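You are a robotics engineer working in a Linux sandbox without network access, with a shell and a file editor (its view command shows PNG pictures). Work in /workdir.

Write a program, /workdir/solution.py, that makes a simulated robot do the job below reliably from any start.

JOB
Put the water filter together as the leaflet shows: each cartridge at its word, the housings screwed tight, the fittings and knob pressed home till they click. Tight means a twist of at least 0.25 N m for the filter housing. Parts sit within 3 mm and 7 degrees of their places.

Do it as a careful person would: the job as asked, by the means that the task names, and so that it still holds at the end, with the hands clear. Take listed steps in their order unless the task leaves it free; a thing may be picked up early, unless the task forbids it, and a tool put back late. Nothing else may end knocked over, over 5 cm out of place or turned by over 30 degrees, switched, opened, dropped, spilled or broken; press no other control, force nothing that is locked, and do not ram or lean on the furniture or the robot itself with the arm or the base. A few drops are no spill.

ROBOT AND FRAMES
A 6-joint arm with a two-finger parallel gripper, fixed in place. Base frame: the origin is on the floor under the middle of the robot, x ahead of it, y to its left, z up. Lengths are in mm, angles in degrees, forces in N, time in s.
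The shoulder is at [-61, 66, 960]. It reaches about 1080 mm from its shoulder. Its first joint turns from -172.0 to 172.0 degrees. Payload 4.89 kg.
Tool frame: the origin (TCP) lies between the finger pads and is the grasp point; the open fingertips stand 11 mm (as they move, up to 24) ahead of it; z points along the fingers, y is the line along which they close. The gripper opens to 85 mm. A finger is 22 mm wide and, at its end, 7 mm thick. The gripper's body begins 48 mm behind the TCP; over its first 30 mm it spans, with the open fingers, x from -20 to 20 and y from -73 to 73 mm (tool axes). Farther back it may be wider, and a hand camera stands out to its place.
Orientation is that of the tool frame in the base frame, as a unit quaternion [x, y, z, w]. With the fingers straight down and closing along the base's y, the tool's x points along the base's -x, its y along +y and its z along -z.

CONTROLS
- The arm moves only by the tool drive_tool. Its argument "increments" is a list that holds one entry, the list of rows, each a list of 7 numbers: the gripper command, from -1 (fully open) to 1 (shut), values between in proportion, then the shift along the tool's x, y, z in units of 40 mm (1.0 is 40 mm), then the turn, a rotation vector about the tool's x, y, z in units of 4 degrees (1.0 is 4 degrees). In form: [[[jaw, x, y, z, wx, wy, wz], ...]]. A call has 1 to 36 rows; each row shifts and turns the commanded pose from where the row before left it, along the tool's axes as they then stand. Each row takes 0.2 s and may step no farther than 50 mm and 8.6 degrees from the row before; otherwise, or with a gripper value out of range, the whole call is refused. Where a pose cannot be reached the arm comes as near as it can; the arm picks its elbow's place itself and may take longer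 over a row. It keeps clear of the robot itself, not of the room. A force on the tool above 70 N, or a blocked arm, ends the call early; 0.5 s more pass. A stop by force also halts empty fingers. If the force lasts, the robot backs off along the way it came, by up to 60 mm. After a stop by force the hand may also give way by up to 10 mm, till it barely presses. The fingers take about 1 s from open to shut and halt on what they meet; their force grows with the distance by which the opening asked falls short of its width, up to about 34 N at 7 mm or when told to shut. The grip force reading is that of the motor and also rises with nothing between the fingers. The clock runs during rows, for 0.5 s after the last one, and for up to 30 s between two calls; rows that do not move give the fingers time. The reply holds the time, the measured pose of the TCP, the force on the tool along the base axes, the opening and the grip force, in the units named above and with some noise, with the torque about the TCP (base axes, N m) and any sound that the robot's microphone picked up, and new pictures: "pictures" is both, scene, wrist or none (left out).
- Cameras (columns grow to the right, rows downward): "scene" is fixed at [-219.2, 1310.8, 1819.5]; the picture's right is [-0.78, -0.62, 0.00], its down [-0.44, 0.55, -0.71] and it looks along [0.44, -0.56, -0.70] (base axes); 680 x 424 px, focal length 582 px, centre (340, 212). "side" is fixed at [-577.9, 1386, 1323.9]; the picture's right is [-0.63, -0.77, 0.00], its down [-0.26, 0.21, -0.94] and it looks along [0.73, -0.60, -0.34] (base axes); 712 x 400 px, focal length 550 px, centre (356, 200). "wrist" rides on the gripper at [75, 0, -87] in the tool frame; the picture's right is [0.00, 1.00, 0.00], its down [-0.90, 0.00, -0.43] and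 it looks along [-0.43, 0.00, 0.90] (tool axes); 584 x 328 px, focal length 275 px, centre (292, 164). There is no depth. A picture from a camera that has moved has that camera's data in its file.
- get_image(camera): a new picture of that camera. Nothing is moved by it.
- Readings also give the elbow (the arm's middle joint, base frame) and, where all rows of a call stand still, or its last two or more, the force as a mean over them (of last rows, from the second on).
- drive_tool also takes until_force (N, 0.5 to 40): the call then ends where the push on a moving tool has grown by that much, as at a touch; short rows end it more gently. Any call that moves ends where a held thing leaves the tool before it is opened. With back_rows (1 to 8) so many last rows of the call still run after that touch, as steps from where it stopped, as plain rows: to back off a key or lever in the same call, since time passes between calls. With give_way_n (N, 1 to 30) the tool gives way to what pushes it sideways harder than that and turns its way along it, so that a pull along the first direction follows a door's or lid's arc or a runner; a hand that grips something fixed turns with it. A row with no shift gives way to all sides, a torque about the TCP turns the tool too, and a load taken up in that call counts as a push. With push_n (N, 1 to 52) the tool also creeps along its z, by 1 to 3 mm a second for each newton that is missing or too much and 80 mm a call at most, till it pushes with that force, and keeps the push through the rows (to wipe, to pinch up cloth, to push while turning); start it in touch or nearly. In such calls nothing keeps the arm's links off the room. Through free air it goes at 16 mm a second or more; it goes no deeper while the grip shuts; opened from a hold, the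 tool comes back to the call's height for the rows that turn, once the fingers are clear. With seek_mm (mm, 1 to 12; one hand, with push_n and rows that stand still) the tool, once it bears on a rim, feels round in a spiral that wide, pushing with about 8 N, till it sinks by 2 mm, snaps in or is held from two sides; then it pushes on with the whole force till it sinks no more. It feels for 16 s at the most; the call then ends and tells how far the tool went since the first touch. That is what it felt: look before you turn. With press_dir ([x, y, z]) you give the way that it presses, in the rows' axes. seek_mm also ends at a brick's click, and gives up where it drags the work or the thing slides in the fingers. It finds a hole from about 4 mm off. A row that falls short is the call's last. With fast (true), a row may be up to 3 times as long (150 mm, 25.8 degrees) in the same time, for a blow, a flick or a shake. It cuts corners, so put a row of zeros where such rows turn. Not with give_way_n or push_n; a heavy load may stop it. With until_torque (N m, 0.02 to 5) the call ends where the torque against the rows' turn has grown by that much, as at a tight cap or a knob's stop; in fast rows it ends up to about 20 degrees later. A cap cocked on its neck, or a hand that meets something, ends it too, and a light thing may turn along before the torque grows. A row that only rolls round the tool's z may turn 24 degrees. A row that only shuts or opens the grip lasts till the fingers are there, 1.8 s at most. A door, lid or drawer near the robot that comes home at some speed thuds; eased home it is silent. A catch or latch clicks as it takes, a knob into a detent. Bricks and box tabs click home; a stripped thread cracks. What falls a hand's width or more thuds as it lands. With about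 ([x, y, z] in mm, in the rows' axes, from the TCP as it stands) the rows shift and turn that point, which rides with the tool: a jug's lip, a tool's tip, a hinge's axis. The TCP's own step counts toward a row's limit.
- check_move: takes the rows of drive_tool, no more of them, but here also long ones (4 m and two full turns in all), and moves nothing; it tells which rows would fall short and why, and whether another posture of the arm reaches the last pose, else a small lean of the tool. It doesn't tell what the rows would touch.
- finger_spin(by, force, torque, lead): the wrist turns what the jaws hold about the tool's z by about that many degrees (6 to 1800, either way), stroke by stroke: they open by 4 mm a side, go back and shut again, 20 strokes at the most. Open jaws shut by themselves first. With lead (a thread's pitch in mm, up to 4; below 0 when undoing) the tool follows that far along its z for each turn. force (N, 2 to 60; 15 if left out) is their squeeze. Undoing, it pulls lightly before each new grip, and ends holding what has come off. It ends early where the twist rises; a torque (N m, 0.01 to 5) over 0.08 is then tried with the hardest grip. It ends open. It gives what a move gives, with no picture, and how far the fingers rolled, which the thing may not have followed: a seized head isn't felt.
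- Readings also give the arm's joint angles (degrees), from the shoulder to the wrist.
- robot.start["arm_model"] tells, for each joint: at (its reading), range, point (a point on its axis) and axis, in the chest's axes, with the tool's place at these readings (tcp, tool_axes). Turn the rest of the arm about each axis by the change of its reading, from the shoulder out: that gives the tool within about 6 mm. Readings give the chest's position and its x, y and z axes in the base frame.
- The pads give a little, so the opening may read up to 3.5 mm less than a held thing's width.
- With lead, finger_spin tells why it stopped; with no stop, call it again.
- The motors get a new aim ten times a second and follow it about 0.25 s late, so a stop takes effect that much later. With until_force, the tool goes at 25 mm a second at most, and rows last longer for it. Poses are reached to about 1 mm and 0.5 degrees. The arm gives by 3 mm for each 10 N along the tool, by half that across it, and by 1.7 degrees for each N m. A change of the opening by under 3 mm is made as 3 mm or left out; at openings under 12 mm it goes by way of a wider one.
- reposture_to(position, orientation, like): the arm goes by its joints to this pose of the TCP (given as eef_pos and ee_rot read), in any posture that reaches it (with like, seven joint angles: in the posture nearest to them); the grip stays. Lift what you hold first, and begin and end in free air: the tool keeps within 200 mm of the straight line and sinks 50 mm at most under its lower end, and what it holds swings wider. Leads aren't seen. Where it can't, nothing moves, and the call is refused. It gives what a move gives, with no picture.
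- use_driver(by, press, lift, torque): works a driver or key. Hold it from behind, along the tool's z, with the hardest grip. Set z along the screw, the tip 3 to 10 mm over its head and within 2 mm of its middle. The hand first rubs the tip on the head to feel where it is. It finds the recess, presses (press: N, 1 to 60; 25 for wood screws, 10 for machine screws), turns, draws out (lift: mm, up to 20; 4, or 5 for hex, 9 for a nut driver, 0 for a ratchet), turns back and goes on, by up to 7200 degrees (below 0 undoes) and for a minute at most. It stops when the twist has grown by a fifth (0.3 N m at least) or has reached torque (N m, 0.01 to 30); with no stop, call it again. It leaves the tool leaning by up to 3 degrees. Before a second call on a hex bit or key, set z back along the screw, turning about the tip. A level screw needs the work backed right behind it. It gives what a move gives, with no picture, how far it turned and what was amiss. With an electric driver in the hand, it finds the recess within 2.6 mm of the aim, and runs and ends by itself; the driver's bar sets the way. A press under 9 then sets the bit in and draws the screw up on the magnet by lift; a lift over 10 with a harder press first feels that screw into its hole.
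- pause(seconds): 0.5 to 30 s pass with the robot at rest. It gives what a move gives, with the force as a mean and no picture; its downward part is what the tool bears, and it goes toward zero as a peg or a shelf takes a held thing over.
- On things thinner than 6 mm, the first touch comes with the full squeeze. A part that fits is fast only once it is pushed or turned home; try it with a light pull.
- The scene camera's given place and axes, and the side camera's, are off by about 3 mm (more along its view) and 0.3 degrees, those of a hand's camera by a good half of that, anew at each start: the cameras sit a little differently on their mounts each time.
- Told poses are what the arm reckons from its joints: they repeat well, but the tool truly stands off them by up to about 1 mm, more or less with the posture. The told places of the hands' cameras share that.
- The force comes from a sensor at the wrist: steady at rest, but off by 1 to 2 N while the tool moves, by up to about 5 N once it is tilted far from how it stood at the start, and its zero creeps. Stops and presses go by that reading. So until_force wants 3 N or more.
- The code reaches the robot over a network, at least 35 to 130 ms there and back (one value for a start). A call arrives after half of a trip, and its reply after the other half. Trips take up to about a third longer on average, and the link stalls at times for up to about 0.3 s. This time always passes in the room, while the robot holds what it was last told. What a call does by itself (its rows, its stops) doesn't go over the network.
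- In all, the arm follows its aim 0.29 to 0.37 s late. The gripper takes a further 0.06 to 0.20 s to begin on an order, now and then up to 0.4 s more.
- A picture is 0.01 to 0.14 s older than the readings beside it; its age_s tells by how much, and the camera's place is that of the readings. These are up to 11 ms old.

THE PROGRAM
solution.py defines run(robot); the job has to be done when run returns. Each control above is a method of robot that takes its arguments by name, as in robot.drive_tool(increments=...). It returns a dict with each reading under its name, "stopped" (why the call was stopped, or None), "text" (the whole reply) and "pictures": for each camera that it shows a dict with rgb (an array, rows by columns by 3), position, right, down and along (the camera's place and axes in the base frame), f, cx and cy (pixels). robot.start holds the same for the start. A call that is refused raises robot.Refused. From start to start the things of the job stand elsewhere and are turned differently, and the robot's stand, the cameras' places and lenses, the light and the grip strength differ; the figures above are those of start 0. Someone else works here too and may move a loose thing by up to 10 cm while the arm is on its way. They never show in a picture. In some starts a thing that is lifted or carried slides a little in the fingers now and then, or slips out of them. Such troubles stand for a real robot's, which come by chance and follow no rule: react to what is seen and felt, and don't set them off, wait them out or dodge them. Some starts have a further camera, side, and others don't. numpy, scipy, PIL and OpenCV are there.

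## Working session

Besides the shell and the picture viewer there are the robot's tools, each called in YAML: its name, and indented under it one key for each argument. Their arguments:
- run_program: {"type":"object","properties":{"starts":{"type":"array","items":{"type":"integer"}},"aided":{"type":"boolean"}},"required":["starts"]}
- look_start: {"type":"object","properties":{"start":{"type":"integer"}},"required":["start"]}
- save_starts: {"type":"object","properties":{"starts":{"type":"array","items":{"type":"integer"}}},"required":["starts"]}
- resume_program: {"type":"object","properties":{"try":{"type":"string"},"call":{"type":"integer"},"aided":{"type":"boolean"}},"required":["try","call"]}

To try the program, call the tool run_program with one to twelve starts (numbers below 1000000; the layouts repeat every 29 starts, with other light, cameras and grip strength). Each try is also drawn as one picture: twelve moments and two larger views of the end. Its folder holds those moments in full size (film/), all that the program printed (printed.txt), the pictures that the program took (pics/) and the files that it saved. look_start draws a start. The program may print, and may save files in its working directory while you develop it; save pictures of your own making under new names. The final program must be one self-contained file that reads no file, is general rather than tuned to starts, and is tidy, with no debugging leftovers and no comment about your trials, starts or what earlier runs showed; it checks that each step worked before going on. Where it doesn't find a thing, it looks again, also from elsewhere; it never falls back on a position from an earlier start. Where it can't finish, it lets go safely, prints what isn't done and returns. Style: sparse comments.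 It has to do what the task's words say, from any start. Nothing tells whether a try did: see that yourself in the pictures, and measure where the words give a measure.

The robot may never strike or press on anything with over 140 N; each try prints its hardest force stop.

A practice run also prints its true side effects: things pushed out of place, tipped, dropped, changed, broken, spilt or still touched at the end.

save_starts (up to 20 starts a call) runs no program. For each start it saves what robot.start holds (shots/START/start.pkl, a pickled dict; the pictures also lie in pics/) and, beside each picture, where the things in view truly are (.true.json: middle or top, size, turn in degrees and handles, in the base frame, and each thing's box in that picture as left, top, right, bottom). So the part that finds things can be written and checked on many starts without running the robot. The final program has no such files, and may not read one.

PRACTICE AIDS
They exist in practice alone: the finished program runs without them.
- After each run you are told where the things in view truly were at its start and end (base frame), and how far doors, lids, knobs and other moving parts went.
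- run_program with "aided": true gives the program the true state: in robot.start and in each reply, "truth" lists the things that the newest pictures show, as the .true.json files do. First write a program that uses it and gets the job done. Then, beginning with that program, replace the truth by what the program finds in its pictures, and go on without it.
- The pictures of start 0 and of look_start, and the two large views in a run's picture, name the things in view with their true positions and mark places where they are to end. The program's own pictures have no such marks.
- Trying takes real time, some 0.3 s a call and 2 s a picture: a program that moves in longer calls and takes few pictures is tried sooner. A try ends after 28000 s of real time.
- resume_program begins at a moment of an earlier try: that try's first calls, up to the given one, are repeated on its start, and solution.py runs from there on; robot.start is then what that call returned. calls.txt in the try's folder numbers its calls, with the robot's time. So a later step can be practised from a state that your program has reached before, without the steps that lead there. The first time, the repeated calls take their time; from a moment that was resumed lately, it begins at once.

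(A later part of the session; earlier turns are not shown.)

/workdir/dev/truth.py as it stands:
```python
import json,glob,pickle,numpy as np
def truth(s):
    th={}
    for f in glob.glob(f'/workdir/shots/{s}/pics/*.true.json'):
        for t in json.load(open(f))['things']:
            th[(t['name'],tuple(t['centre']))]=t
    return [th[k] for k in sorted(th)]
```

```bash
cd /workdir && ls && ls src dev && wc -l src/*.py dev/*.py && cat src/a_geom.py src/b_hand.py
```

```text
dev
pics
runs
shots
solution.py
src
start0
dev:
cal0.pkl
core0.py
e1.py
e2.py
e2h.py
e3.py
e4.py
e5.py
e6.py
e7.py
e8.py
e8h.py
e9.py
grip_overlay.py
lib.py
lst.py
m2.png
mock0.py
mont.py
ortho.py
s1.py
s2.py
shape.py
sv.py
t1.py
truth.py
v1.py

src:
a_geom.py
b_hand.py
c_view.py
d_arm.py
e_parts.py
f_find.py
g_space.py
  214 src/a_geom.py
   47 src/b_hand.py
  189 src/c_view.py
  135 src/d_arm.py
   22 src/e_parts.py
   76 src/f_find.py
  117 src/g_space.py
   53 dev/core0.py
   31 dev/e1.py
   28 dev/e2.py
   14 dev/e2h.py
   29 dev/e3.py
   28 dev/e4.py
   26 dev/e5.py
   12 dev/e6.py
   14 dev/e7.py
   24 dev/e8.py
   25 dev/e8h.py
   36 dev/e9.py
   13 dev/grip_overlay.py
    9 dev/lib.py
   15 dev/lst.py
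   14 dev/mock0.py
   10 dev/mont.py
   19 dev/ortho.py
   15 dev/s1.py
   49 dev/s2.py
   38 dev/shape.py
   44 dev/sv.py
    8 dev/t1.py
    7 dev/truth.py
   13 dev/v1.py
 1374 total
import functools
import itertools

import cv2
import numpy as np
from scipy import ndimage
from scipy.spatial.transform import Rotation

X, Y, Z = np.eye(3)


# ---------------------------------------------------------------- geometry

def unit(v):
    v = np.asarray(v, float)
    return v / np.maximum(np.linalg.norm(v, axis=-1, keepdims=True), 1e-9)


def turn(axis, degrees):
    return Rotation.from_rotvec(np.multiply.outer(np.radians(degrees), axis)).as_matrix()


def frame(rot=np.eye(3), pos=(0, 0, 0)):
    shape = np.broadcast_shapes(np.shape(rot)[:-2], np.shape(pos)[:-1])
    T = np.zeros(shape + (4, 4))
    T[..., :3, :3], T[..., :3, 3], T[..., 3, 3] = rot, pos, 1
    return T


def shift(*pos):
    return frame(pos=np.ravel(pos))


def spin(degrees):
    return frame(turn(Z, degrees))


def inv(T):
    return np.linalg.inv(T)


def apply(T, points):
    points = np.asarray(points, float)
    if points.ndim == 1:
        return T[..., :3, :3] @ points + T[..., :3, 3]
    return points @ np.swapaxes(T[..., :3, :3], -1, -2) + T[..., None, :3, 3]


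def angle(a, b):
    return np.degrees(np.arccos(np.clip(np.sum(unit(a) * unit(b), -1), -1, 1)))


def apart(A, B):
    """The angle between the orientations of two poses."""
    return np.degrees(np.arccos(np.clip((np.sum(A[..., :3, :3] * B[..., :3, :3], (-1, -2)) - 1) / 2, -1, 1)))


def heading(v):
    return np.degrees(np.arctan2(v[..., 1], v[..., 0]))


def wrap(degrees):
    return (degrees + 180) % 360 - 180


def nudge(T, step, pivot):
    """T shifted by step[:3] and turned by step[3:] (radians) about pivot."""
    R = Rotation.from_rotvec(step[3:]).as_matrix()
    return frame(R, pivot + step[:3] - R @ pivot) @ T


def swing(a, b):
    """The smallest rotation that takes direction a to direction b."""
    return turn(unit(np.cross(a, b)), angle(a, b))


def across(axis):
    u = unit(np.cross(axis, X if abs(axis[0]) < .8 else Y))
    return u, np.cross(axis, u)


# ---------------------------------------------------------------- solid models

TONES = ['none', 'hand', 'red', 'green', 'blue', 'orange', 'wood', 'white', 'black',
         'grey', 'metal', 'glass', 'paper', 'hole']
TONE = {name: i for i, name in enumerate(TONES)}


def rod(a, b, r, tone, bore=0, ends=True):
    return [('rod', np.array(a, float), np.array(b, float), r, bore, TONE[tone], ends)]


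def post(z0, z1, r, tone, bore=0, at=(0, 0)):
    return rod((*at, z0), (*at, z1), r, tone, bore)


def pipe(path, r, tone):
    path = np.array(path, float)
    return [p for a, b in zip(path, path[1:])
            for p in rod(a - .1 * r * unit(b - a), b + .1 * r * unit(b - a), r, tone, ends=False)]


def bend(x, z, r, start, stop, n=4):
    a = np.radians(np.linspace(start, stop, n + 1))
    return [(x + r * np.cos(t), 0, z + r * np.sin(t)) for t in a]


def box(low, high, tone, T=np.eye(4), edges=True):
    low, high = np.array(low, float), np.array(high, float)
    return [('box', T @ shift((low + high) / 2), np.abs(high - low) / 2, TONE[tone], edges)]


class Solid:
    """A union of rods and boxes, with its possible outline and points on its surface."""

    def __init__(self, pieces, pitch=2.5):
        self.pieces, self.pitch = pieces, pitch
        rods = [p[1:] for p in pieces if p[0] == 'rod']
        boxes = [p[1:] for p in pieces if p[0] == 'box']
        self.a, self.b = (np.array([r[i] for r in rods]).reshape(-1, 3) for i in (0, 1))
        self.r, self.bore = (np.array([r[i] for r in rods], float) for i in (2, 3))
        self.length = np.linalg.norm(self.b - self.a, axis=1)
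        self.axis = unit(self.b - self.a)
        self.to_box = inv(np.array([b[0] for b in boxes]).reshape(-1, 4, 4))
        self.half = np.array([b[1] for b in boxes]).reshape(-1, 3)
        self.tone = np.array([r[4] for r in rods] + [b[2] for b in boxes] + [0])
        lines = []
        for k, (a, b, r, bore, _, ends) in enumerate(rods):
            u, v = across(self.axis[k])
            n = int(self.length[k] / pitch) + 1
            for side, t in itertools.product((-r, r), (np.arange(n) + .5) / n):
                lines.append((*(a + t * (b - a)), *self.axis[k], side, k))
            for end, radius in itertools.product((a, b) if ends else (), (r, bore) if bore else (r,)):
                for t in np.linspace(0, 2 * np.pi, int(2 * np.pi * radius / pitch) + 4, endpoint=False):
                    lines.append((*(end + radius * (u * np.cos(t) + v * np.sin(t))),
                                  *(v * np.cos(t) - u * np.sin(t)), 0, k))
        for k, (T, half, _, edges) in enumerate(boxes):
            for i, s, t in itertools.product(range(3) if edges else (), (-1, 1), (-1, 1)):
                n = int(half[i] / pitch / 1.5) + 1
                for w in (np.arange(n) + .5) / n * 2 - 1:
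                    lines.append((*apply(T, np.roll([w, s, t], i) * half), *T[:3, i], 0, len(rods) + k))
        lines = np.array(lines).reshape(-1, 8)
        self.spots, self.runs, self.limb = lines[:, :3], lines[:, 3:6], lines[:, 6]
        self.owner = lines[:, 7].astype(int)
        self.skins = {}

    def outline(self, eye):
        """Points that may lie on an outline as seen from eye."""
        ray = self.spots - eye
        ray -= self.runs * np.sum(ray * self.runs, 1, keepdims=True)
        sine = np.clip(np.abs(self.limb) / np.maximum(np.linalg.norm(ray, axis=1), 1e-6), 0, 1)
        ray = unit(ray)
        return (self.spots + np.cross(self.runs, ray) * (self.limb * np.sqrt(1 - sine ** 2))[:, None]
                - ray * (np.abs(self.limb) * sine)[:, None])

    def cast(self, eye, rays):
        """For each unit ray from eye: how far it goes and which piece it hits (-1 for none)."""
        hits = []
        with np.errstate(all='ignore'):
            if len(self.r):
                o = eye - self.a
                oz, dz = np.sum(o * self.axis, 1), rays @ self.axis.T + 1e-9
                qa, qb, qc = np.maximum(1 - dz ** 2, 1e-9), rays @ o.T - oz * dz, np.sum(o * o, 1) - oz ** 2
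                outer = np.sqrt(qb ** 2 - qa * (qc - self.r ** 2))
                inner = np.sqrt(qb ** 2 - qa * (qc - self.bore ** 2))
                s0, s1 = -oz / dz, (self.length - oz) / dz
                near = np.maximum((-qb - outer) / qa, np.minimum(s0, s1))
                far = np.minimum((-qb + outer) / qa, np.maximum(s0, s1))
                hollow = ((-qb - inner) / qa < near) & (near < (-qb + inner) / qa)
                near = np.where(hollow, (-qb + inner) / qa, near)
                hits.append(np.where((near < far) & (near > 0), near, np.inf))
            if len(self.half):
                o = apply(self.to_box, eye)
                d = np.einsum('kij,nj->nki', self.to_box[:, :3, :3], rays) + 1e-12
                s0, s1 = (-self.half - o) / d, (self.half - o) / d
                near, far = np.minimum(s0, s1).max(2), np.maximum(s0, s1).min(2)
                hits.append(np.where((near < far) & (near > 0), near, np.inf))
        hits = np.hstack(hits)
        depth = hits.min(1)
        return depth, np.where(np.isfinite(depth), hits.argmin(1), -1)

    def distance(self, points):
        """Signed distance of points from the solid; bores count as filled."""
        out = []
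        if len(self.r):
            d = points[..., None, :] - self.a
            along = np.sum(d * self.axis, -1)
            side = np.sqrt(np.maximum(np.sum(d * d, -1) - along ** 2, 0)) - self.r
            out.append(np.stack([side, np.abs(along - self.length / 2) - self.length / 2, side * 0 - 1e3], -1))
        if len(self.half):
            local = np.einsum('kij,...j->...ki', self.to_box[:, :3, :3], points) + self.to_box[:, :3, 3]
            out.append(np.abs(local) - self.half)
        q = np.concatenate(out, -2)
        return (np.linalg.norm(np.maximum(q, 0), axis=-1) + np.minimum(q.max(-1), 0)).min(-1)

    def skin(self, gap):
        """Points on the surface, about gap apart."""
        if gap not in self.skins:
            def steps(a, b):
                return np.linspace(a, b, int(np.ceil(abs(b - a) / gap)) + 1)
            points = []
            for a, axis, length, r, bore in zip(self.a, self.axis, self.length, self.r, self.bore):
                u, v = across(axis)
                rings = [(z, r) for z in steps(0, length)]
                rings += [(z, s) for z in (0, length) for s in steps(bore, r)[:-1]]
                for z, s in rings:
                    t = np.linspace(0, 2 * np.pi, 4 * int(np.pi * s / gap / 2 + 1), endpoint=False)[:, None]
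                    points.append(a + z * axis + s * (u * np.cos(t) + v * np.sin(t)))
            for T, half in zip(inv(self.to_box), self.half):
                for i in range(3):
                    sides = [(-h, h) if i == j else steps(-h, h) for j, h in enumerate(half)]
                    points.append(apply(T, np.stack(np.meshgrid(*sides), -1).reshape(-1, 3)))
            self.skins[gap] = np.unique(np.vstack(points).round(2), axis=0)
        return self.skins[gap]


# ---------------------------------------------------------------- the hand

def tip_reach(width):
    """How far the fingertips stand ahead of the TCP."""
    return np.sqrt(57.5 ** 2 - (width / 2 - 5.5) ** 2) - 33


def bar(a, b, half_x, half_thick):
    a, b = np.array([0., *a]), np.array([0., *b])
    z = unit(b - a)
    return box((-half_x, -half_thick, 0), (half_x, half_thick, np.linalg.norm(b - a)), 'hand',
               frame(np.column_stack([X, np.cross(z, X), z]), a), edges=False)


@functools.cache
def finger_pieces(width):
    y, z = width / 2, tip_reach(width)
    pieces = []
    for s in (-1, 1):
        pieces += box((-11, s * y, z - 37.5), (11, s * (y + 7.5), z), 'hand')
        pieces += box((-8, s * y, z - 37.5), (8, s * (y + 12), z - 6), 'hand', edges=False)
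        pieces += bar((s * (y + 7), z - 36), (s * (y + 7), z - 50), 15, 7)
        pieces += bar((s * (y + 7), z - 44), (s * (y + 25), z - 50), 14, 7)
        pieces += bar((s * (y + 25), z - 44), (s * (57 + width / 9), -62 - width / 4.5), 15, 7)
        pieces += bar((s * (y + 7), z - 44), (s * 13, -75), 19.5, 7)
    return pieces


BODY = Solid(box((-20, -36, -100), (20, 36, -48), 'hand') + post(-200, -88, 39, 'hand')
             + post(-290, -200, 45, 'hand') + box((-55, -19, -120), (-20, 19, -80), 'hand')
             + box((-15, -20, -28), (15, 20, 2), 'hand', frame(turn(Y, -25.5), (75, 0, -87)))
             + box((38, -8, -125), (75, 8, -100), 'hand'), pitch=50)


@functools.cache
def fingers(width):
    return Solid(finger_pieces(width))


@functools.cache
def hand_points(width):
    """Points on the pads, on the knuckles and on the body."""
    pieces = finger_pieces(width)
    return (Solid(pieces[:2] + pieces[6:8], 50).skin(5.5), Solid(pieces[2:6] + pieces[8:], 50).skin(14),
            BODY.skin(19))
```

```bash
cd /workdir && cat src/c_view.py src/d_arm.py src/e_parts.py
```

```text
# ---------------------------------------------------------------- pictures

def ramp(x, low, high):
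    return np.clip((x - low) / (high - low), 0, 1)


def sample(image, uv):
    uv = np.asarray(uv, np.float32)
    flat = uv.reshape(-1, 2)
    rows = -(-len(flat) // 4096)
    grid = np.zeros((rows * 4096 if rows > 1 else max(len(flat), 1), 2), np.float32)
    grid[:len(flat)] = flat
    out = cv2.remap(image, grid.reshape(max(rows, 1), -1, 2), None, cv2.INTER_LINEAR,
                    borderMode=cv2.BORDER_REPLICATE)
    return out.reshape(len(grid), -1)[:len(flat)].reshape(uv.shape[:-1] + image.shape[2:])


def camera_pose(picture):
    axes = np.column_stack([picture[k] for k in ('right', 'down', 'along')])
    return frame(Rotation.from_matrix(axes).as_matrix(), picture['position'])


class View:
    """A picture with its camera, its colour classes and, on the wrist, the fingers before it."""

    def __init__(self, picture, mount=None, width=85):
        self.rgb = np.asarray(picture['rgb'])
        self.f, self.middle = picture['f'], np.array([picture['cx'], picture['cy']]) - .5
        self.size = np.array(self.rgb.shape[1::-1])
        self.told = camera_pose(picture)
        self.tool = None if mount is None else self.told @ inv(mount)
        self.fingers = None if mount is None else fingers(round(width))
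        self.screens = []
        self.correct(np.eye(4))
        self.classify()

    def correct(self, error):
        self.error, self.pose = error, self.told @ error
        self.eye, self.R = self.pose[:3, 3], self.pose[:3, :3]

    def classify(self):
        rgb = self.rgb.astype(np.float32)
        smooth = cv2.GaussianBlur(rgb, (0, 0), .7)
        few = smooth[::4, ::4].reshape(-1, 3)
        few = few[(few.max(1) > 55) & (few.max(1) < 245)]
        logs = np.log(few + 1)
        tint = logs - logs.mean(1, keepdims=True)
        cast = np.array([.08, 0, -.08])
        for width in (.15, .1, .06, .06):
            weight = np.exp(-np.sum((tint - cast) ** 2, 1) / (2 * width ** 2)) + 1e-12
            cast = weight @ tint / weight.sum()
        self.level = float(np.exp(weight @ logs.mean(1) / weight.sum()))
        gain = np.exp(-cast).astype(np.float32)
        balanced = smooth * (gain + (1 - gain) * ramp(smooth.min(2, keepdims=True), 215, 250))
        hue, _, value = cv2.split(cv2.cvtColor(balanced, cv2.COLOR_RGB2HSV))
        sat = (value - balanced.min(2)) / (value + 8)
        light = value / self.level

        def band(middle, half, soft):
            return ramp(np.abs(wrap(hue - middle)), half + soft, half)

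        plain = ramp(sat, .42, .27)
        tones = np.ones((len(TONES),) + hue.shape, np.float32)
        tones[TONE['red']] = band(0, 13, 6) * ramp(sat, .3, .5)
        tones[TONE['green']] = band(125, 40, 20) * ramp(sat, .18, .38)
        tones[TONE['blue']] = band(218, 22, 15) * ramp(sat, .22, .42)
        tones[TONE['glass']] = band(218, 30, 20) * ramp(sat, .06, .2)
        tones[TONE['orange']] = band(21, 7, 6) * ramp(sat, .4, .56)
        tones[TONE['wood']] = band(30, 12, 8) * ramp(sat, .17, .3) * ramp(sat, .78, .65)
        tones[TONE['paper']] = band(35, 18, 15) * ramp(sat, .05, .13) * ramp(sat, .5, .38)
        tones[TONE['white']] = plain * ramp(light, .35, .65)
        tones[TONE['grey']] = plain
        tones[TONE['black']] = ramp(light, .85, .55) * ramp(sat, .5, .35)
        tones[TONE['hole']] = tones[TONE['hand']] = ramp(light, 1.1, .7)
        self.tones, self.light, self.sat = tones, light, sat
        self.colour = cv2.GaussianBlur(rgb, (0, 0), .55)

    def project(self, points):
        p = (np.asarray(points, float) - self.eye) @ self.R
        return self.f * p[..., :2] / np.maximum(p[..., 2:], 1e-3) + self.middle

    def rays(self, uv):
        uv = (np.asarray(uv, float) - self.middle) / self.f
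        return unit(np.concatenate([uv, np.ones_like(uv[..., :1])], -1) @ self.R.T)

    def ground(self, uv, z):
        ray = self.rays(uv)
        return self.eye + ray * ((z - self.eye[2]) / np.minimum(ray[..., 2], -1e-6))[..., None]

    def inside(self, uv, margin=2):
        return np.all((uv >= margin) & (uv <= self.size - 1 - margin), -1)

    def cast(self, solid, T, rays):
        return solid.cast(apply(inv(T), self.eye), rays @ T[:3, :3])

    def screened(self, rays, others=()):
        """How far each ray goes before it meets the fingers or one of the others."""
        depth = np.full(len(rays), np.inf)
        for solid, T in ([(self.fingers, self.tool)] if self.fingers else []) + list(others):
            depth = np.minimum(depth, self.cast(solid, T, rays)[0])
        return depth

    def shows(self, points, others=(), margin=4):
        points = np.asarray(points, float).reshape(-1, 3)
        reach = np.linalg.norm(points - self.eye, axis=1)
        return (self.inside(self.project(points), margin)
                & (self.screened(unit(points - self.eye), others) > reach - 2))

    def tone_at(self, tone, uv):
        """How well the picture at uv (points by places by 2) suits each point's tone."""
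        out = np.ones(uv.shape[:-1], np.float32)
        for t in np.unique(tone[tone > 0]):
            out[tone == t] = sample(self.tones[t], uv[tone == t])
        return out


# ---------------------------------------------------------------- fitting models to pictures

BRIGHTNESS = np.array([{'hand': -2, 'black': -2, 'hole': -2, 'white': 1}.get(t, 0) for t in TONES])
VIVID = np.array([t in ('red', 'green', 'blue', 'orange', 'wood', 'paper') for t in TONES])


class Outline:
    """The edges that a solid at pose T should show in a view."""

    def __init__(self, view, solid, T, others=()):
        self.view = view
        points = apply(T, solid.outline(apply(inv(T), view.eye)))
        uv = view.project(points)
        index = np.flatnonzero(view.inside(uv, 3))
        points, uv = points[index], uv[index]
        run = view.project(points + .1 * solid.runs[index] @ T[:3, :3].T) - uv
        normal = unit(run[:, ::-1] * [1, -1])
        reach = np.linalg.norm(points - view.eye, axis=1)
        keep = np.linalg.norm(run, axis=1) > .02 * view.f / reach
        rays = view.rays(np.vstack([uv - .3 * normal, uv + .3 * normal, uv - 1.6 * normal, uv + 1.6 * normal]))
        depth, piece = (x.reshape(4, -1) for x in view.cast(solid, T, rays))
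        mine = (piece[:2] == solid.owner[index]) & (depth[:2] > reach - 4) & (depth[:2] < reach + 4)
        flip = mine[1] & ~mine[0]
        tone = solid.tone[piece]
        inner, outer = np.where(flip, tone[3], tone[2]), np.where(flip, tone[2], tone[3])
        keep &= (mine[0] ^ mine[1]) & (tone[0] != tone[1]) & (inner != outer) & (inner > 0)
        keep &= (tone[0] == tone[2]) & (tone[1] == tone[3]) & (inner != TONE['glass'])
        keep &= depth[:2].min(0) > reach - 4
        normal[flip] *= -1
        keep = np.flatnonzero(keep)
        rays = view.rays(np.vstack([uv[keep] - 2 * normal[keep], uv[keep] + 2 * normal[keep]]))
        keep = keep[view.screened(rays, others).reshape(2, -1).min(0) > reach[keep]]
        self.index, self.points, self.uv, self.normal = index[keep], points[keep], uv[keep], normal[keep]
        self.inner, self.outer = inner[keep], outer[keep]

    def __len__(self):
        return len(self.index)

    def evidence(self, uv):
        """How much each place (points by places by 2) looks like its edge, and the contrast there."""
        view, n = self.view, self.normal[:, None]
        step = sample(view.colour, uv - .7 * n) - sample(view.colour, uv + .7 * n)
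        contrast = np.sqrt(np.sum(step ** 2, -1)) / view.level
        within, without = uv - 1.7 * n, uv + 1.7 * n
        suits, spills = view.tone_at(self.inner, within), view.tone_at(self.inner, without)
        beyond = view.tone_at(self.outer, without)
        rise = sample(view.light, within) - sample(view.light, without)
        sign = np.sign(BRIGHTNESS[self.inner] - BRIGHTNESS[self.outer])[:, None]
        vivid, vivid_beyond = VIVID[self.inner][:, None], VIVID[self.outer][:, None]
        gate = np.where(vivid, np.clip(suits - spills * (self.outer != TONE['hole'])[:, None], 0, 1),
                        suits * np.where(vivid_beyond | (sign == 0), 1, ramp(sign * rise, -.02, .08)))
        gate = gate * (.3 + .7 * beyond)
        return gate * contrast ** 2 / (contrast ** 2 + .1 ** 2), contrast

    def search(self, span):
        """For each point: where along its normal the edge lies, and how sure that is."""
        s = np.arange(-np.ceil(span) - .5, np.ceil(span) + .6, .5)
        strength, contrast = self.evidence(self.uv[:, None] + s[:, None] * self.normal[:, None])
        left, mid, right = contrast[:, :-2], contrast[:, 1:-1], contrast[:, 2:]
        strength = strength[:, 1:-1] * ((mid >= left) & (mid > right))
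        k = np.argmax(strength * (mid + .02) ** .25 * np.exp(-.5 * (s[1:-1] / span) ** 2), 1)
        i = np.arange(len(k))
        fine = .25 * (left - right)[i, k] / np.minimum((left - 2 * mid + right)[i, k], -1e-6)
        return s[1:-1][k] + np.clip(fine, -.3, .3), strength[i, k]

    def rates(self):
        """How the edge's place (px) changes as each point moves (mm)."""
        view = self.view
        p = (self.points - view.eye) @ view.R
        g = np.column_stack([self.normal, -np.sum(self.normal * p[:, :2], 1) / p[:, 2]])
        return (g * (view.f / p[:, 2:])) @ view.R.T


# ---------------------------------------------------------------- the arm

HUB = np.array([60., 0, 960])
UPPER_ARM, FOREARM, SIDESTEP, WRIST, HAND = 425, 392, 134, 100, 242
DOWN = np.diag([-1., 1, -1])
ROW_SHIFT, ROW_TURN = 47, 8.2


class Posture:
    """The elbow-up posture for tool poses T."""

    def __init__(self, T):
        self.T = T
        self.centre = T[..., :3, 3] - HAND * T[..., :3, 2]
        w = self.centre - HUB
        rho = np.maximum(np.hypot(w[..., 0], w[..., 1]), SIDESTEP + 1)
        slew = heading(w) - np.degrees(np.arcsin(SIDESTEP / rho))
        R = turn(Z, slew)
        M = np.swapaxes(R, -1, -2) @ T[..., :3, :3] @ DOWN
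        pitch = np.arctan2(M[..., 0, 2], M[..., 2, 2])
        self.angles = np.stack([slew, np.degrees(pitch), -np.degrees(np.arcsin(np.clip(M[..., 1, 2], -1, 1))),
                                np.degrees(np.arctan2(M[..., 1, 0], M[..., 1, 1]))], -1)
        self.out, self.side = R[..., 0], R[..., 1]
        self.run = np.sqrt(rho ** 2 - SIDESTEP ** 2) - WRIST * np.cos(pitch)
        self.rise = w[..., 2] + WRIST * np.sin(pitch)
        self.span = np.hypot(self.run, self.rise)

    def links(self):
        """Points along the forearm, then along the wrist."""
        span = np.clip(self.span, 60, UPPER_ARM + FOREARM)
        lift = np.arctan2(self.rise, self.run) + np.arccos(
            np.clip((UPPER_ARM ** 2 + span ** 2 - FOREARM ** 2) / (2 * UPPER_ARM * span), -1, 1))
        elbow = HUB + UPPER_ARM * (np.cos(lift)[..., None] * self.out + np.sin(lift)[..., None] * Z)
        end = HUB + self.run[..., None] * self.out + self.rise[..., None] * Z
        knee = end + SIDESTEP * self.side
        points = [elbow + t * (end - elbow) for t in np.linspace(0, 1, 9)]
        points += [end + t * (knee - end) for t in (.33, .66, 1)]
        points += [knee + t * (self.centre - knee) for t in (-.2, .5, 1)]
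        return np.stack(points + [self.centre - 20 * self.T[..., :3, 2]], -2)

    def possible(self):
        slew, pitch, yaw, roll = np.moveaxis(self.angles, -1, 0)
        parts = apply(self.T, [(0, 0, 0), (0, 0, -80), (70, 0, -100), (0, 0, -150)])
        gap = np.linalg.norm(parts[..., None, :] - self.links()[..., None, :9, :], axis=-1).min((-1, -2))
        return ((self.span < 808) & (self.span > 190) & (self.run > 140) & (np.abs(slew) < 160) & (gap > 118)
                & (pitch > -100) & (pitch < 85) & (np.abs(yaw) < 68) & (np.abs(roll) < 170))


def orientation(angles):
    slew, pitch, yaw, roll = np.moveaxis(angles, -1, 0)
    return turn(Z, slew) @ turn(Y, pitch) @ turn(X, yaw) @ turn(Z, roll) @ DOWN


def between(A, B, step=ROW_SHIFT, twist=ROW_TURN, back=0):
    """Poses from after A to B. The point that lies back mm up the tool goes straight, and the
    wrist keeps within its joints' ranges."""
    a, b = Posture(A).angles, Posture(B).angles
    start, end = apply(A, -back * Z), apply(B, -back * Z)
    slight = Rotation.from_matrix(A[:3, :3].T @ B[:3, :3])
    n = 1
    while True:
        t = (np.arange(n + 1) / n)[:, None]
        if slight.magnitude() < .2 and abs(a[3] - b[3]) < 180:
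            R = A[:3, :3] @ Rotation.from_rotvec(t * slight.as_rotvec()).as_matrix()
        else:
            R = orientation(a + t * (b - a))
        poses = frame(R, start + t * (end - start) + back * R[..., 2])
        worst = max(apart(poses[:-1], poses[1:]).max() / twist,
                    np.linalg.norm(np.diff(poses[:, :3, 3], axis=0), axis=1).max() / step)
        if worst <= 1:
            return poses[1:]
        n = max(n + 1, int(n * worst))


def moved(T, *way):
    return shift(*way) @ T


class Arm:
    """Drives the tool through poses and keeps track of where it has been told to be."""

    def __init__(self, robot):
        self.robot, self.heard = robot, []
        self.read(robot.start)
        self.aim, self.jaws = self.pose.copy(), self.opening
        self.mount = inv(self.pose) @ camera_pose(robot.start['pictures']['wrist'])

    def read(self, reply):
        self.reply = reply
        self.pose = frame(Rotation.from_quat(reply['ee_rot']).as_matrix(), reply['eef_pos'])
        self.opening, self.stopped = reply['opening'], reply.get('stopped')
        self.force = np.array(reply.get('mean force', reply['ft_force']), float)
        self.moment = np.array(reply['moment'], float)
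        self.heard += [line for line in reply.get('text', '').split('\n') if line.startswith('heard')]

    def follow(self, steps, look=False, loaded=False, **options):
        """Run through steps, each a pose or an opening of the jaws. False if that was cut short."""
        rows, aims, aim = [], [], self.aim
        for step in steps:
            if np.ndim(step):
                delta, aim = inv(aim) @ step, step
            else:
                delta, self.jaws = np.eye(4), float(np.clip(step, 0, 85))
            rows.append([1 - 2 * self.jaws / 85, *(delta[:3, 3] / 40).tolist(),
                         *(Rotation.from_matrix(delta[:3, :3]).as_rotvec(degrees=True) / 4).tolist()])
            aims.append(aim)
        for first in range(0, len(rows), 36):
            last = min(first + 36, len(rows))
            shown = {'pictures': 'wrist'} if look and last == len(rows) else {}
            self.read(self.robot.drive_tool(increments=[rows[first:last]], **shown, **options))
            self.aim = aims[last - 1]
            off = inv(self.aim) @ self.pose
            lag, twist = off[:3, 3], Rotation.from_matrix(off[:3, :3]).as_rotvec()
            if self.stopped:
                self.aim = self.pose.copy()
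                return False
            if loaded:
                continue
            if np.linalg.norm(lag) > 4 or np.linalg.norm(twist) > .05:
                self.aim = self.pose.copy()
                return False
            self.aim = self.aim @ frame(Rotation.from_rotvec(.25 * twist).as_matrix(), .25 * lag)
        return True

    def line(self, T, step=ROW_SHIFT, **options):
        return self.follow(list(between(self.aim, T, step)), **options)

    def grip(self, width, **options):
        return self.follow([width], **options)

    def view(self):
        picture = (self.reply.get('pictures') or {}).get('wrist')
        return View(picture or self.robot.get_image(camera='wrist')['pictures']['wrist'], self.mount, self.opening)


# ---------------------------------------------------------------- the kit

TABLE = 740
DECK, NECK_TOP, PORT_TOP = 28, 46, 40
NECKS, NECK_Y, PORT_Y = (-86, 0, 86), 32, -42
PORTS = {-130: 'blue', -100: 'red', -68: 'green', -40: 'green', 0: 'black', 40: 'green', 68: 'green', 130: 'metal'}


def base_pieces():
    pieces = box((-145.8, -68.5, 0), (145.8, 68.5, 27.7), 'white') + post(27.7, 40.6, 3.9, 'grey', at=(98, PORT_Y))
    for x in NECKS:
        at = (x, NECK_Y)
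        pieces += post(27.7, 44.3, 23.6, 'grey', at=at) + post(44.3, 44.35, 20.1, 'hole', at=at)
        pieces += post(44.3, 51.5, 6.7, 'grey', at=at)
    for x, tone in PORTS.items():
        pieces += post(27.7, 39.4, 7.8 if tone == 'green' else 8.8, tone, at=(x, PORT_Y))
    return pieces


BASE = Solid(base_pieces())
```

```bash
cd /workdir && cat src/f_find.py src/g_space.py dev/lib.py dev/sv.py dev/mock0.py
```

```text
def fit(solid, T, views, spans, others=(), prior=None, camera=False):
    """Draw the outline onto the pictures' edges. spans: how far to search (px) in each round.

    prior: a pose, a pivot and a 6 x 6 weight that hold the fit to it. With camera, the hand
    camera's mounting error is fitted too and the views are corrected for it.
    """
    for span in spans:
        pivot = T[:3, 3] if prior is None else apply(T @ inv(prior[0]), prior[1])
        A, b = np.diag([1e-2] * 3 + [3.] * 3 + [.05] * 3 + [1e4] * 3), np.zeros(12)
        for view in views:
            edges = Outline(view, solid, T, others)
            if len(edges) < 3:
                continue
            miss, weight = edges.search(span)
            rate = edges.rates()
            J = np.hstack([rate, np.cross(edges.points - pivot, rate),
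                           -rate @ view.R, -np.cross(edges.points - view.eye, rate) @ view.R])
            weight = weight / (1 + (3 * miss / span) ** 2)
            A += J.T @ (J * weight[:, None])
            b += J.T @ (weight * miss)
        if prior is not None:
            A[:6, :6] += prior[2]
            b[:6] += prior[2] @ np.r_[prior[1] - pivot, Rotation.from_matrix(prior[0][:3, :3] @ T[:3, :3].T).as_rotvec()]
        n = 12 if camera else 6
        step = np.linalg.solve(A[:n, :n], b[:n])
        T = nudge(T, step[:6], pivot)
        for view in views if camera else ():
            view.correct(view.error @ nudge(np.eye(4), step[6:], np.zeros(3)))
    return T


def level(T, pivot=None, slack=0.01):
    """A prior that lets a pose slide and turn on its support, and leave it by about slack (mm)."""
    firm = 1 / slack ** 2
    return T, T[:3, 3] if pivot is None else pivot, np.diag([0, 0, firm, 400 * firm, 400 * firm, 0])


def match(solid, T, view, others=(), span=1.2):
    """The share of the expected outline that the view shows, and how long that outline is."""
    edges = Outline(view, solid, T, others)
    if len(edges) < 3:
        return 0, 0
    miss, weight = edges.search(span)
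    return float(np.mean(weight * (np.abs(miss) < span))), len(edges)


def base_guesses(view):
    """Poses of the base at which the row of coloured ports fits a view, the best first."""
    count, _, stats, middles = cv2.connectedComponentsWithStats((view.tones[TONE['green']] > .4).astype(np.uint8))
    spots = view.ground(middles[1:][stats[1:, cv2.CC_STAT_AREA] < 900], TABLE + 35)
    spots = spots[np.linalg.norm(spots - HUB, axis=1) < 1100]
    if not len(spots):
        return []
    R = turn(Z, np.arange(0, 360, 1.5))
    T = np.concatenate([frame(R, spots[:, None] - R @ (x, PORT_Y, 35)).reshape(-1, 4, 4) for x in (-40, 40)])
    score = 0
    for x, tone in PORTS.items():
        if tone != 'metal':
            blurred = cv2.dilate(view.tones[TONE[tone]], np.ones((3, 3)))
            score = score + sample(blurred, view.project(apply(T, (x, PORT_Y, 35)))) / 7
    slab = [(x, y, DECK) for x in (-135, -43, 43, 135) for y in (-15, 20, 55)]
    score = score * sample(view.tones[TONE['white']], view.project(apply(T, slab))).mean(1)
    return [T[i] for i in np.argsort(-score)[:2] if score[i] > .35]


def find_base(views):
    best, found = .6, None
    for view in views:
        for T in base_guesses(view):
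            T = fit(BASE, T, [view], (5, 4, 3, 2), prior=level(T))
            share, length = match(BASE, T, view, span=2)
            if share > best and length > 150:
                best, found = share, T
    return found


# ---------------------------------------------------------------- free space

CELL, CORNER, CELLS = 1.25, np.array([-660., -460]), (880, 1280)


def cell_places(coarse=1):
    rows, columns = np.mgrid[:CELLS[0]:coarse, :CELLS[1]:coarse] + (coarse - 1) / 2
    return CORNER[0] + CELL * columns, CORNER[1] + CELL * rows


def disc(radius):
    n = int(radius + .5)
    return (np.hypot(*np.mgrid[-n:n + 1, -n:n + 1]) <= radius + .3).astype(np.uint8)


def stamp(heights, solid, T):
    """Raise a map of heights over the bench by a solid whose pose T is given in the bench's frame."""
    corners = (apply(T, solid.skin(40))[:, :2] - CORNER) / CELL
    (x0, y0), (x1, y1) = np.clip([corners.min(0) - 8, corners.max(0) + 9], 0, CELLS[::-1]).astype(int)
    rows, columns = np.mgrid[y0:y1, x0:x1].reshape(2, -1)
    if len(rows):
        eye = T[:3, 3] + 1e5 * Z
        rays = unit(np.column_stack([CORNER[0] + CELL * columns, CORNER[1] + CELL * rows, 0 * rows]) - eye)
        depth = solid.cast(apply(inv(T), eye), rays @ T[:3, :3])[0]
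        heights[rows, columns] = np.maximum(heights[rows, columns], eye[2] + depth * rays[:, 2])


class Space:
    """What stands on the bench, as a map of heights, and which poses and paths keep clear of it."""

    def __init__(self, bench, heights):
        self.bench, self.to_bench, self.heights = bench, inv(bench), heights
        self.grown = {}
        coarse = cv2.dilate(heights, np.ones((9, 9), np.uint8))[4::8, 4::8]
        reach = np.hypot(*np.mgrid[-8:9, -8:9]) * 8 * CELL
        self.for_links = ndimage.grey_dilation(coarse, footprint=reach < 78,
                                               structure=np.sqrt(np.maximum(78 ** 2 - reach ** 2, 0)))

    def headroom(self, T, points, margin):
        """How high the lowest of the points, carried to poses T, is over what lies within margin of it."""
        if margin not in self.grown:
            self.grown[margin] = cv2.dilate(self.heights, disc(margin / CELL))
        return self.over(self.grown[margin], CELL, apply(self.to_bench @ T, points))

    @staticmethod
    def over(heights, cell, points):
        column = np.clip((points[..., 0] - CORNER[0]) / cell + .5, 0, heights.shape[1] - 1).astype(int)
        row = np.clip((points[..., 1] - CORNER[1]) / cell + .5, 0, heights.shape[0] - 1).astype(int)
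        return (points[..., 2] - heights[row, column]).min(-1)

    def free(self, T, width, margins, floor=None, load=None):
        """Which tool poses the arm can take with pads, knuckles and body that far from everything.

        floor: how near the pads may come to what is under them. load: points of a held thing.
        """
        T = T.reshape(-1, 4, 4)
        posture = Posture(T)
        ok = posture.possible() & (self.over(self.for_links, 8 * CELL, apply(self.to_bench, posture.links())) > 0)
        tests = list(zip(hand_points(round(width)), margins, (margins[0] if floor is None else floor, *margins[1:])))
        if load is not None:
            tests.append((load, margins[0], margins[0]))
        for points, margin, height in tests:
            if ok.any():
                ok[ok] = self.headroom(T[ok], points, margin) > height
        return ok

    def route(self, A, B, width, load=None):
        """Poses that lead from A to B, or None."""
        def passable(P, Q, margins, back=0):
            poses = between(P, Q, 14, 4, back)
            near_ends = np.minimum(*(np.linalg.norm(poses[:, :3, 3] - E[:3, 3], axis=1) + 3 * apart(poses, E)
                                     for E in (A, B)))
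            tight, loose = poses[(near_ends > 8) & (near_ends < 45)], poses[near_ends >= 45]
            return (self.free(loose, width, margins, load=load).all()
                    and self.free(tight, width, TIGHT, load=load).all())

        def inward(T):
            return unit(unit((HUB - T[:3, 3]) * [1, 1, 0]) - self.bench[:3, 1])

        low = min(A[2, 3], B[2, 3])
        for height, pull in sorted(itertools.product((0, 35, 70, 110, 150, 200, 260), (0, 50, 130)),
                                   key=lambda option: option[0] + 1.5 * option[1]):
            P, Q = (moved(T, max(0, low + height - T[2, 3]) * Z + pull * inward(T)) for T in (A, B))
            for back in (0, HAND) if angle(A[:3, 2], B[:3, 2]) > 20 else (0,):
                if passable(P, Q, WIDE, back) and passable(A, P, TIGHT) and passable(Q, B, TIGHT):
                    rise = [] if np.allclose(A, P) else list(between(A, P))
                    sink = [] if np.allclose(B, Q) else [Q] + list(between(Q, B))
                    return rise + list(between(P, Q, back=back)) + sink
        return None


TIGHT, SNUG, WIDE = (1, 2.5, 5), (2.5, 5, 10), (15, 15, 15)


def first_heights(bench):
    """What is taken to be in the way before the bench has been seen: the robot's stand alone."""
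    x, y = cell_places()
    hub = apply(inv(bench), HUB)
    return np.where(np.hypot(x - hub[0], y - hub[1]) < 110, 330, 0).astype(np.float32)


def lookouts(mount, target, distance, tilts=(0, 15, 30, 45)):
    """Tool poses from which the hand camera has target in the clear part of its picture."""
    ways = np.array([turn(Z, a) @ turn(Y, t) @ -Z for t in tilts for a in range(0, 360, 30 if t else 360)])
    level_ways = turn(Z, np.arange(0, 360, 15)) @ X
    along, right = (x.reshape(-1, 3) for x in np.broadcast_arrays(ways[:, None], level_ways))
    down = unit(np.cross(along, right))
    R = np.stack([np.cross(down, along), down, along], -1) @ turn(X, -7)
    return frame(R, target - distance * along) @ inv(mount), angle(along, -Z)


def effort(A, B):
    """About how many rows it takes from pose A to poses B."""
    turned = np.linalg.norm((Posture(B).angles - Posture(A).angles) @ [[1, 0, 0], [0, 1, 0], [0, 0, 1], [1, 0, 0]], axis=-1)
    return np.maximum(np.linalg.norm(B[..., :3, 3] - A[..., :3, 3], axis=-1) / ROW_SHIFT, turned / ROW_TURN)
import glob,pickle,sys,time
sys.path.insert(0,'/workdir/dev')
for f in sorted(glob.glob('/workdir/src/*.py')): exec(compile(open(f).read(),f,'exec'))
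from truth import truth
from ortho import sheet
np.set_printoptions(suppress=True,precision=2,linewidth=160)
def start(s): return pickle.load(open(f'/workdir/shots/{s}/start.pkl','rb'))
_st=start(0)
MOUNT=inv(frame(Rotation.from_quat(_st['ee_rot']).as_matrix(),_st['eef_pos']))@camera_pose(_st['pictures']['wrist'])
import pickle,time
def keep(arm,log,tag):
    r=arm.reply;log.append(dict(tag=tag,pic=r['pictures']['wrist'],opening=r['opening'],t=r['t'],pose=arm.pose,j=r['joint angles']))
def run(robot):
    arm=Arm(robot);log=[];t0=time.time()
    views=[View(p,arm.mount if k=='wrist' else None) for k,p in robot.start['pictures'].items()]
    B=find_base(views[:1])
    H=first_heights(B);x,y=cell_places()
    H=np.maximum(H,np.clip((y-110)*2.5,175,420)).astype(np.float32)
    space=Space(B,H)
    stops=[(420,150),(420,-70),(240,-80),(240,170),(60,170),(60,-80),(-110,-70),(-110,150),(-290,130),(-290,-60)]
    H0=Space(B,np.maximum(first_heights(B),175).astype(np.float32))
    for sx,sy in stops:
        P,tilt=lookouts(arm.mount,apply(B,(sx,sy,0)),370)
        cost=effort(arm.aim,P)+tilt*.35+angle(P[:,:3,0]*[1,1,0],-B[:3,1])*.1
        order=np.argsort(cost)[:200];order=order[space.free(P[order],85,WIDE)]
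        for i in order[:4]:
            path=space.route(arm.aim,P[i],85)
            if path is None and not log:
                path=list(between(arm.aim,moved(arm.aim,(TABLE+340-arm.aim[2,3])*Z)));path+=list(between(path[-1],P[i]));print('first')
            if path is not None: break
        else: print('none',sx,sy);continue
        ok=arm.follow(path,look=True);keep(arm,log,(sx,sy))
        print(sx,sy,ok,len(path),tilt[i].round(),apply(inv(B),arm.pose[:3,3]).round(),arm.reply['t'],round(time.time()-t0),arm.stopped or '')
    things={t['name']+str(t['centre']):t for t in robot.start.get('truth',[])}
    H=np.maximum(first_heights(B),np.where(x>380,175,np.where(x<-10,102,60)))
    H=np.maximum(H,np.clip((y-135)*2.5,0,420)).astype(np.float32)
    space=Space(B,H)
    todo=[(np.array(t['centre']),t['name'],None) for t in things.values() if any(k in t['name'] for k in ('link','elbow','stopper','gauge','spout','filter housing'))]
    todo+=[(apply(B,(0,0,30)),'base',a) for a in (-1,1)]
    while todo:
        k=int(np.argmin([np.linalg.norm(c-arm.aim[:3,3]) for c,_,_ in todo]));c,name,a=todo.pop(k)
        for dist in ((240,280) if a or 'housing' in name else (200,240,280)):
            P,tilt=lookouts(arm.mount,c,dist)
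            cost=effort(arm.aim,P)+np.abs(tilt-20)*.25+(angle(P[:,:3,0]*[1,1,0],a*B[:3,0])*.3 if a else 0)
            order=np.argsort(cost)[:300];order=order[space.free(P[order],85,WIDE)];path=None
            for i in order[:2]:
                path=space.route(arm.aim,P[i],85)
                if path is not None: break
            if path is not None: break
        else: print('none',name);continue
        ok=arm.follow(path,look=True);keep(arm,log,name);log[-1]['truth']=arm.reply.get('truth')
        print(name,dist,ok,len(path),tilt[i].round(),apply(inv(B),arm.pose[:3,3]).round(),arm.reply['t'],round(time.time()-t0),arm.stopped or '')
    pickle.dump(dict(start={k:v for k,v in robot.start.items()},B=B,log=log),open('survey.pkl','wb'))
from lib import *
class Mock:
    def __init__(s,n):
        s.start=start(n);s.start['truth']=truth(n);s.T=frame(Rotation.from_quat(s.start['ee_rot']).as_matrix(),s.start['eef_pos']);s.t=0
    def drive_tool(s,increments,**k):
        for r in increments[0]:
            r=np.array(r);assert np.linalg.norm(r[1:4])*40<=50 and np.linalg.norm(r[4:])*4<=8.6
            s.T=s.T@frame(Rotation.from_rotvec(r[4:]*4,degrees=True).as_matrix(),r[1:4]*40);s.t+=.2
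            assert Posture(s.T).possible()
        s.t+=.6
        return {**s.start,'t':round(s.t,1),'eef_pos':s.T[:3,3],'ee_rot':Rotation.from_matrix(s.T[:3,:3]).as_quat()}
exec(open('/workdir/dev/sv.py').read())
import os;os.chdir('/tmp')
for n in map(int,sys.argv[1:]): print('start',n);run(Mock(n))
```

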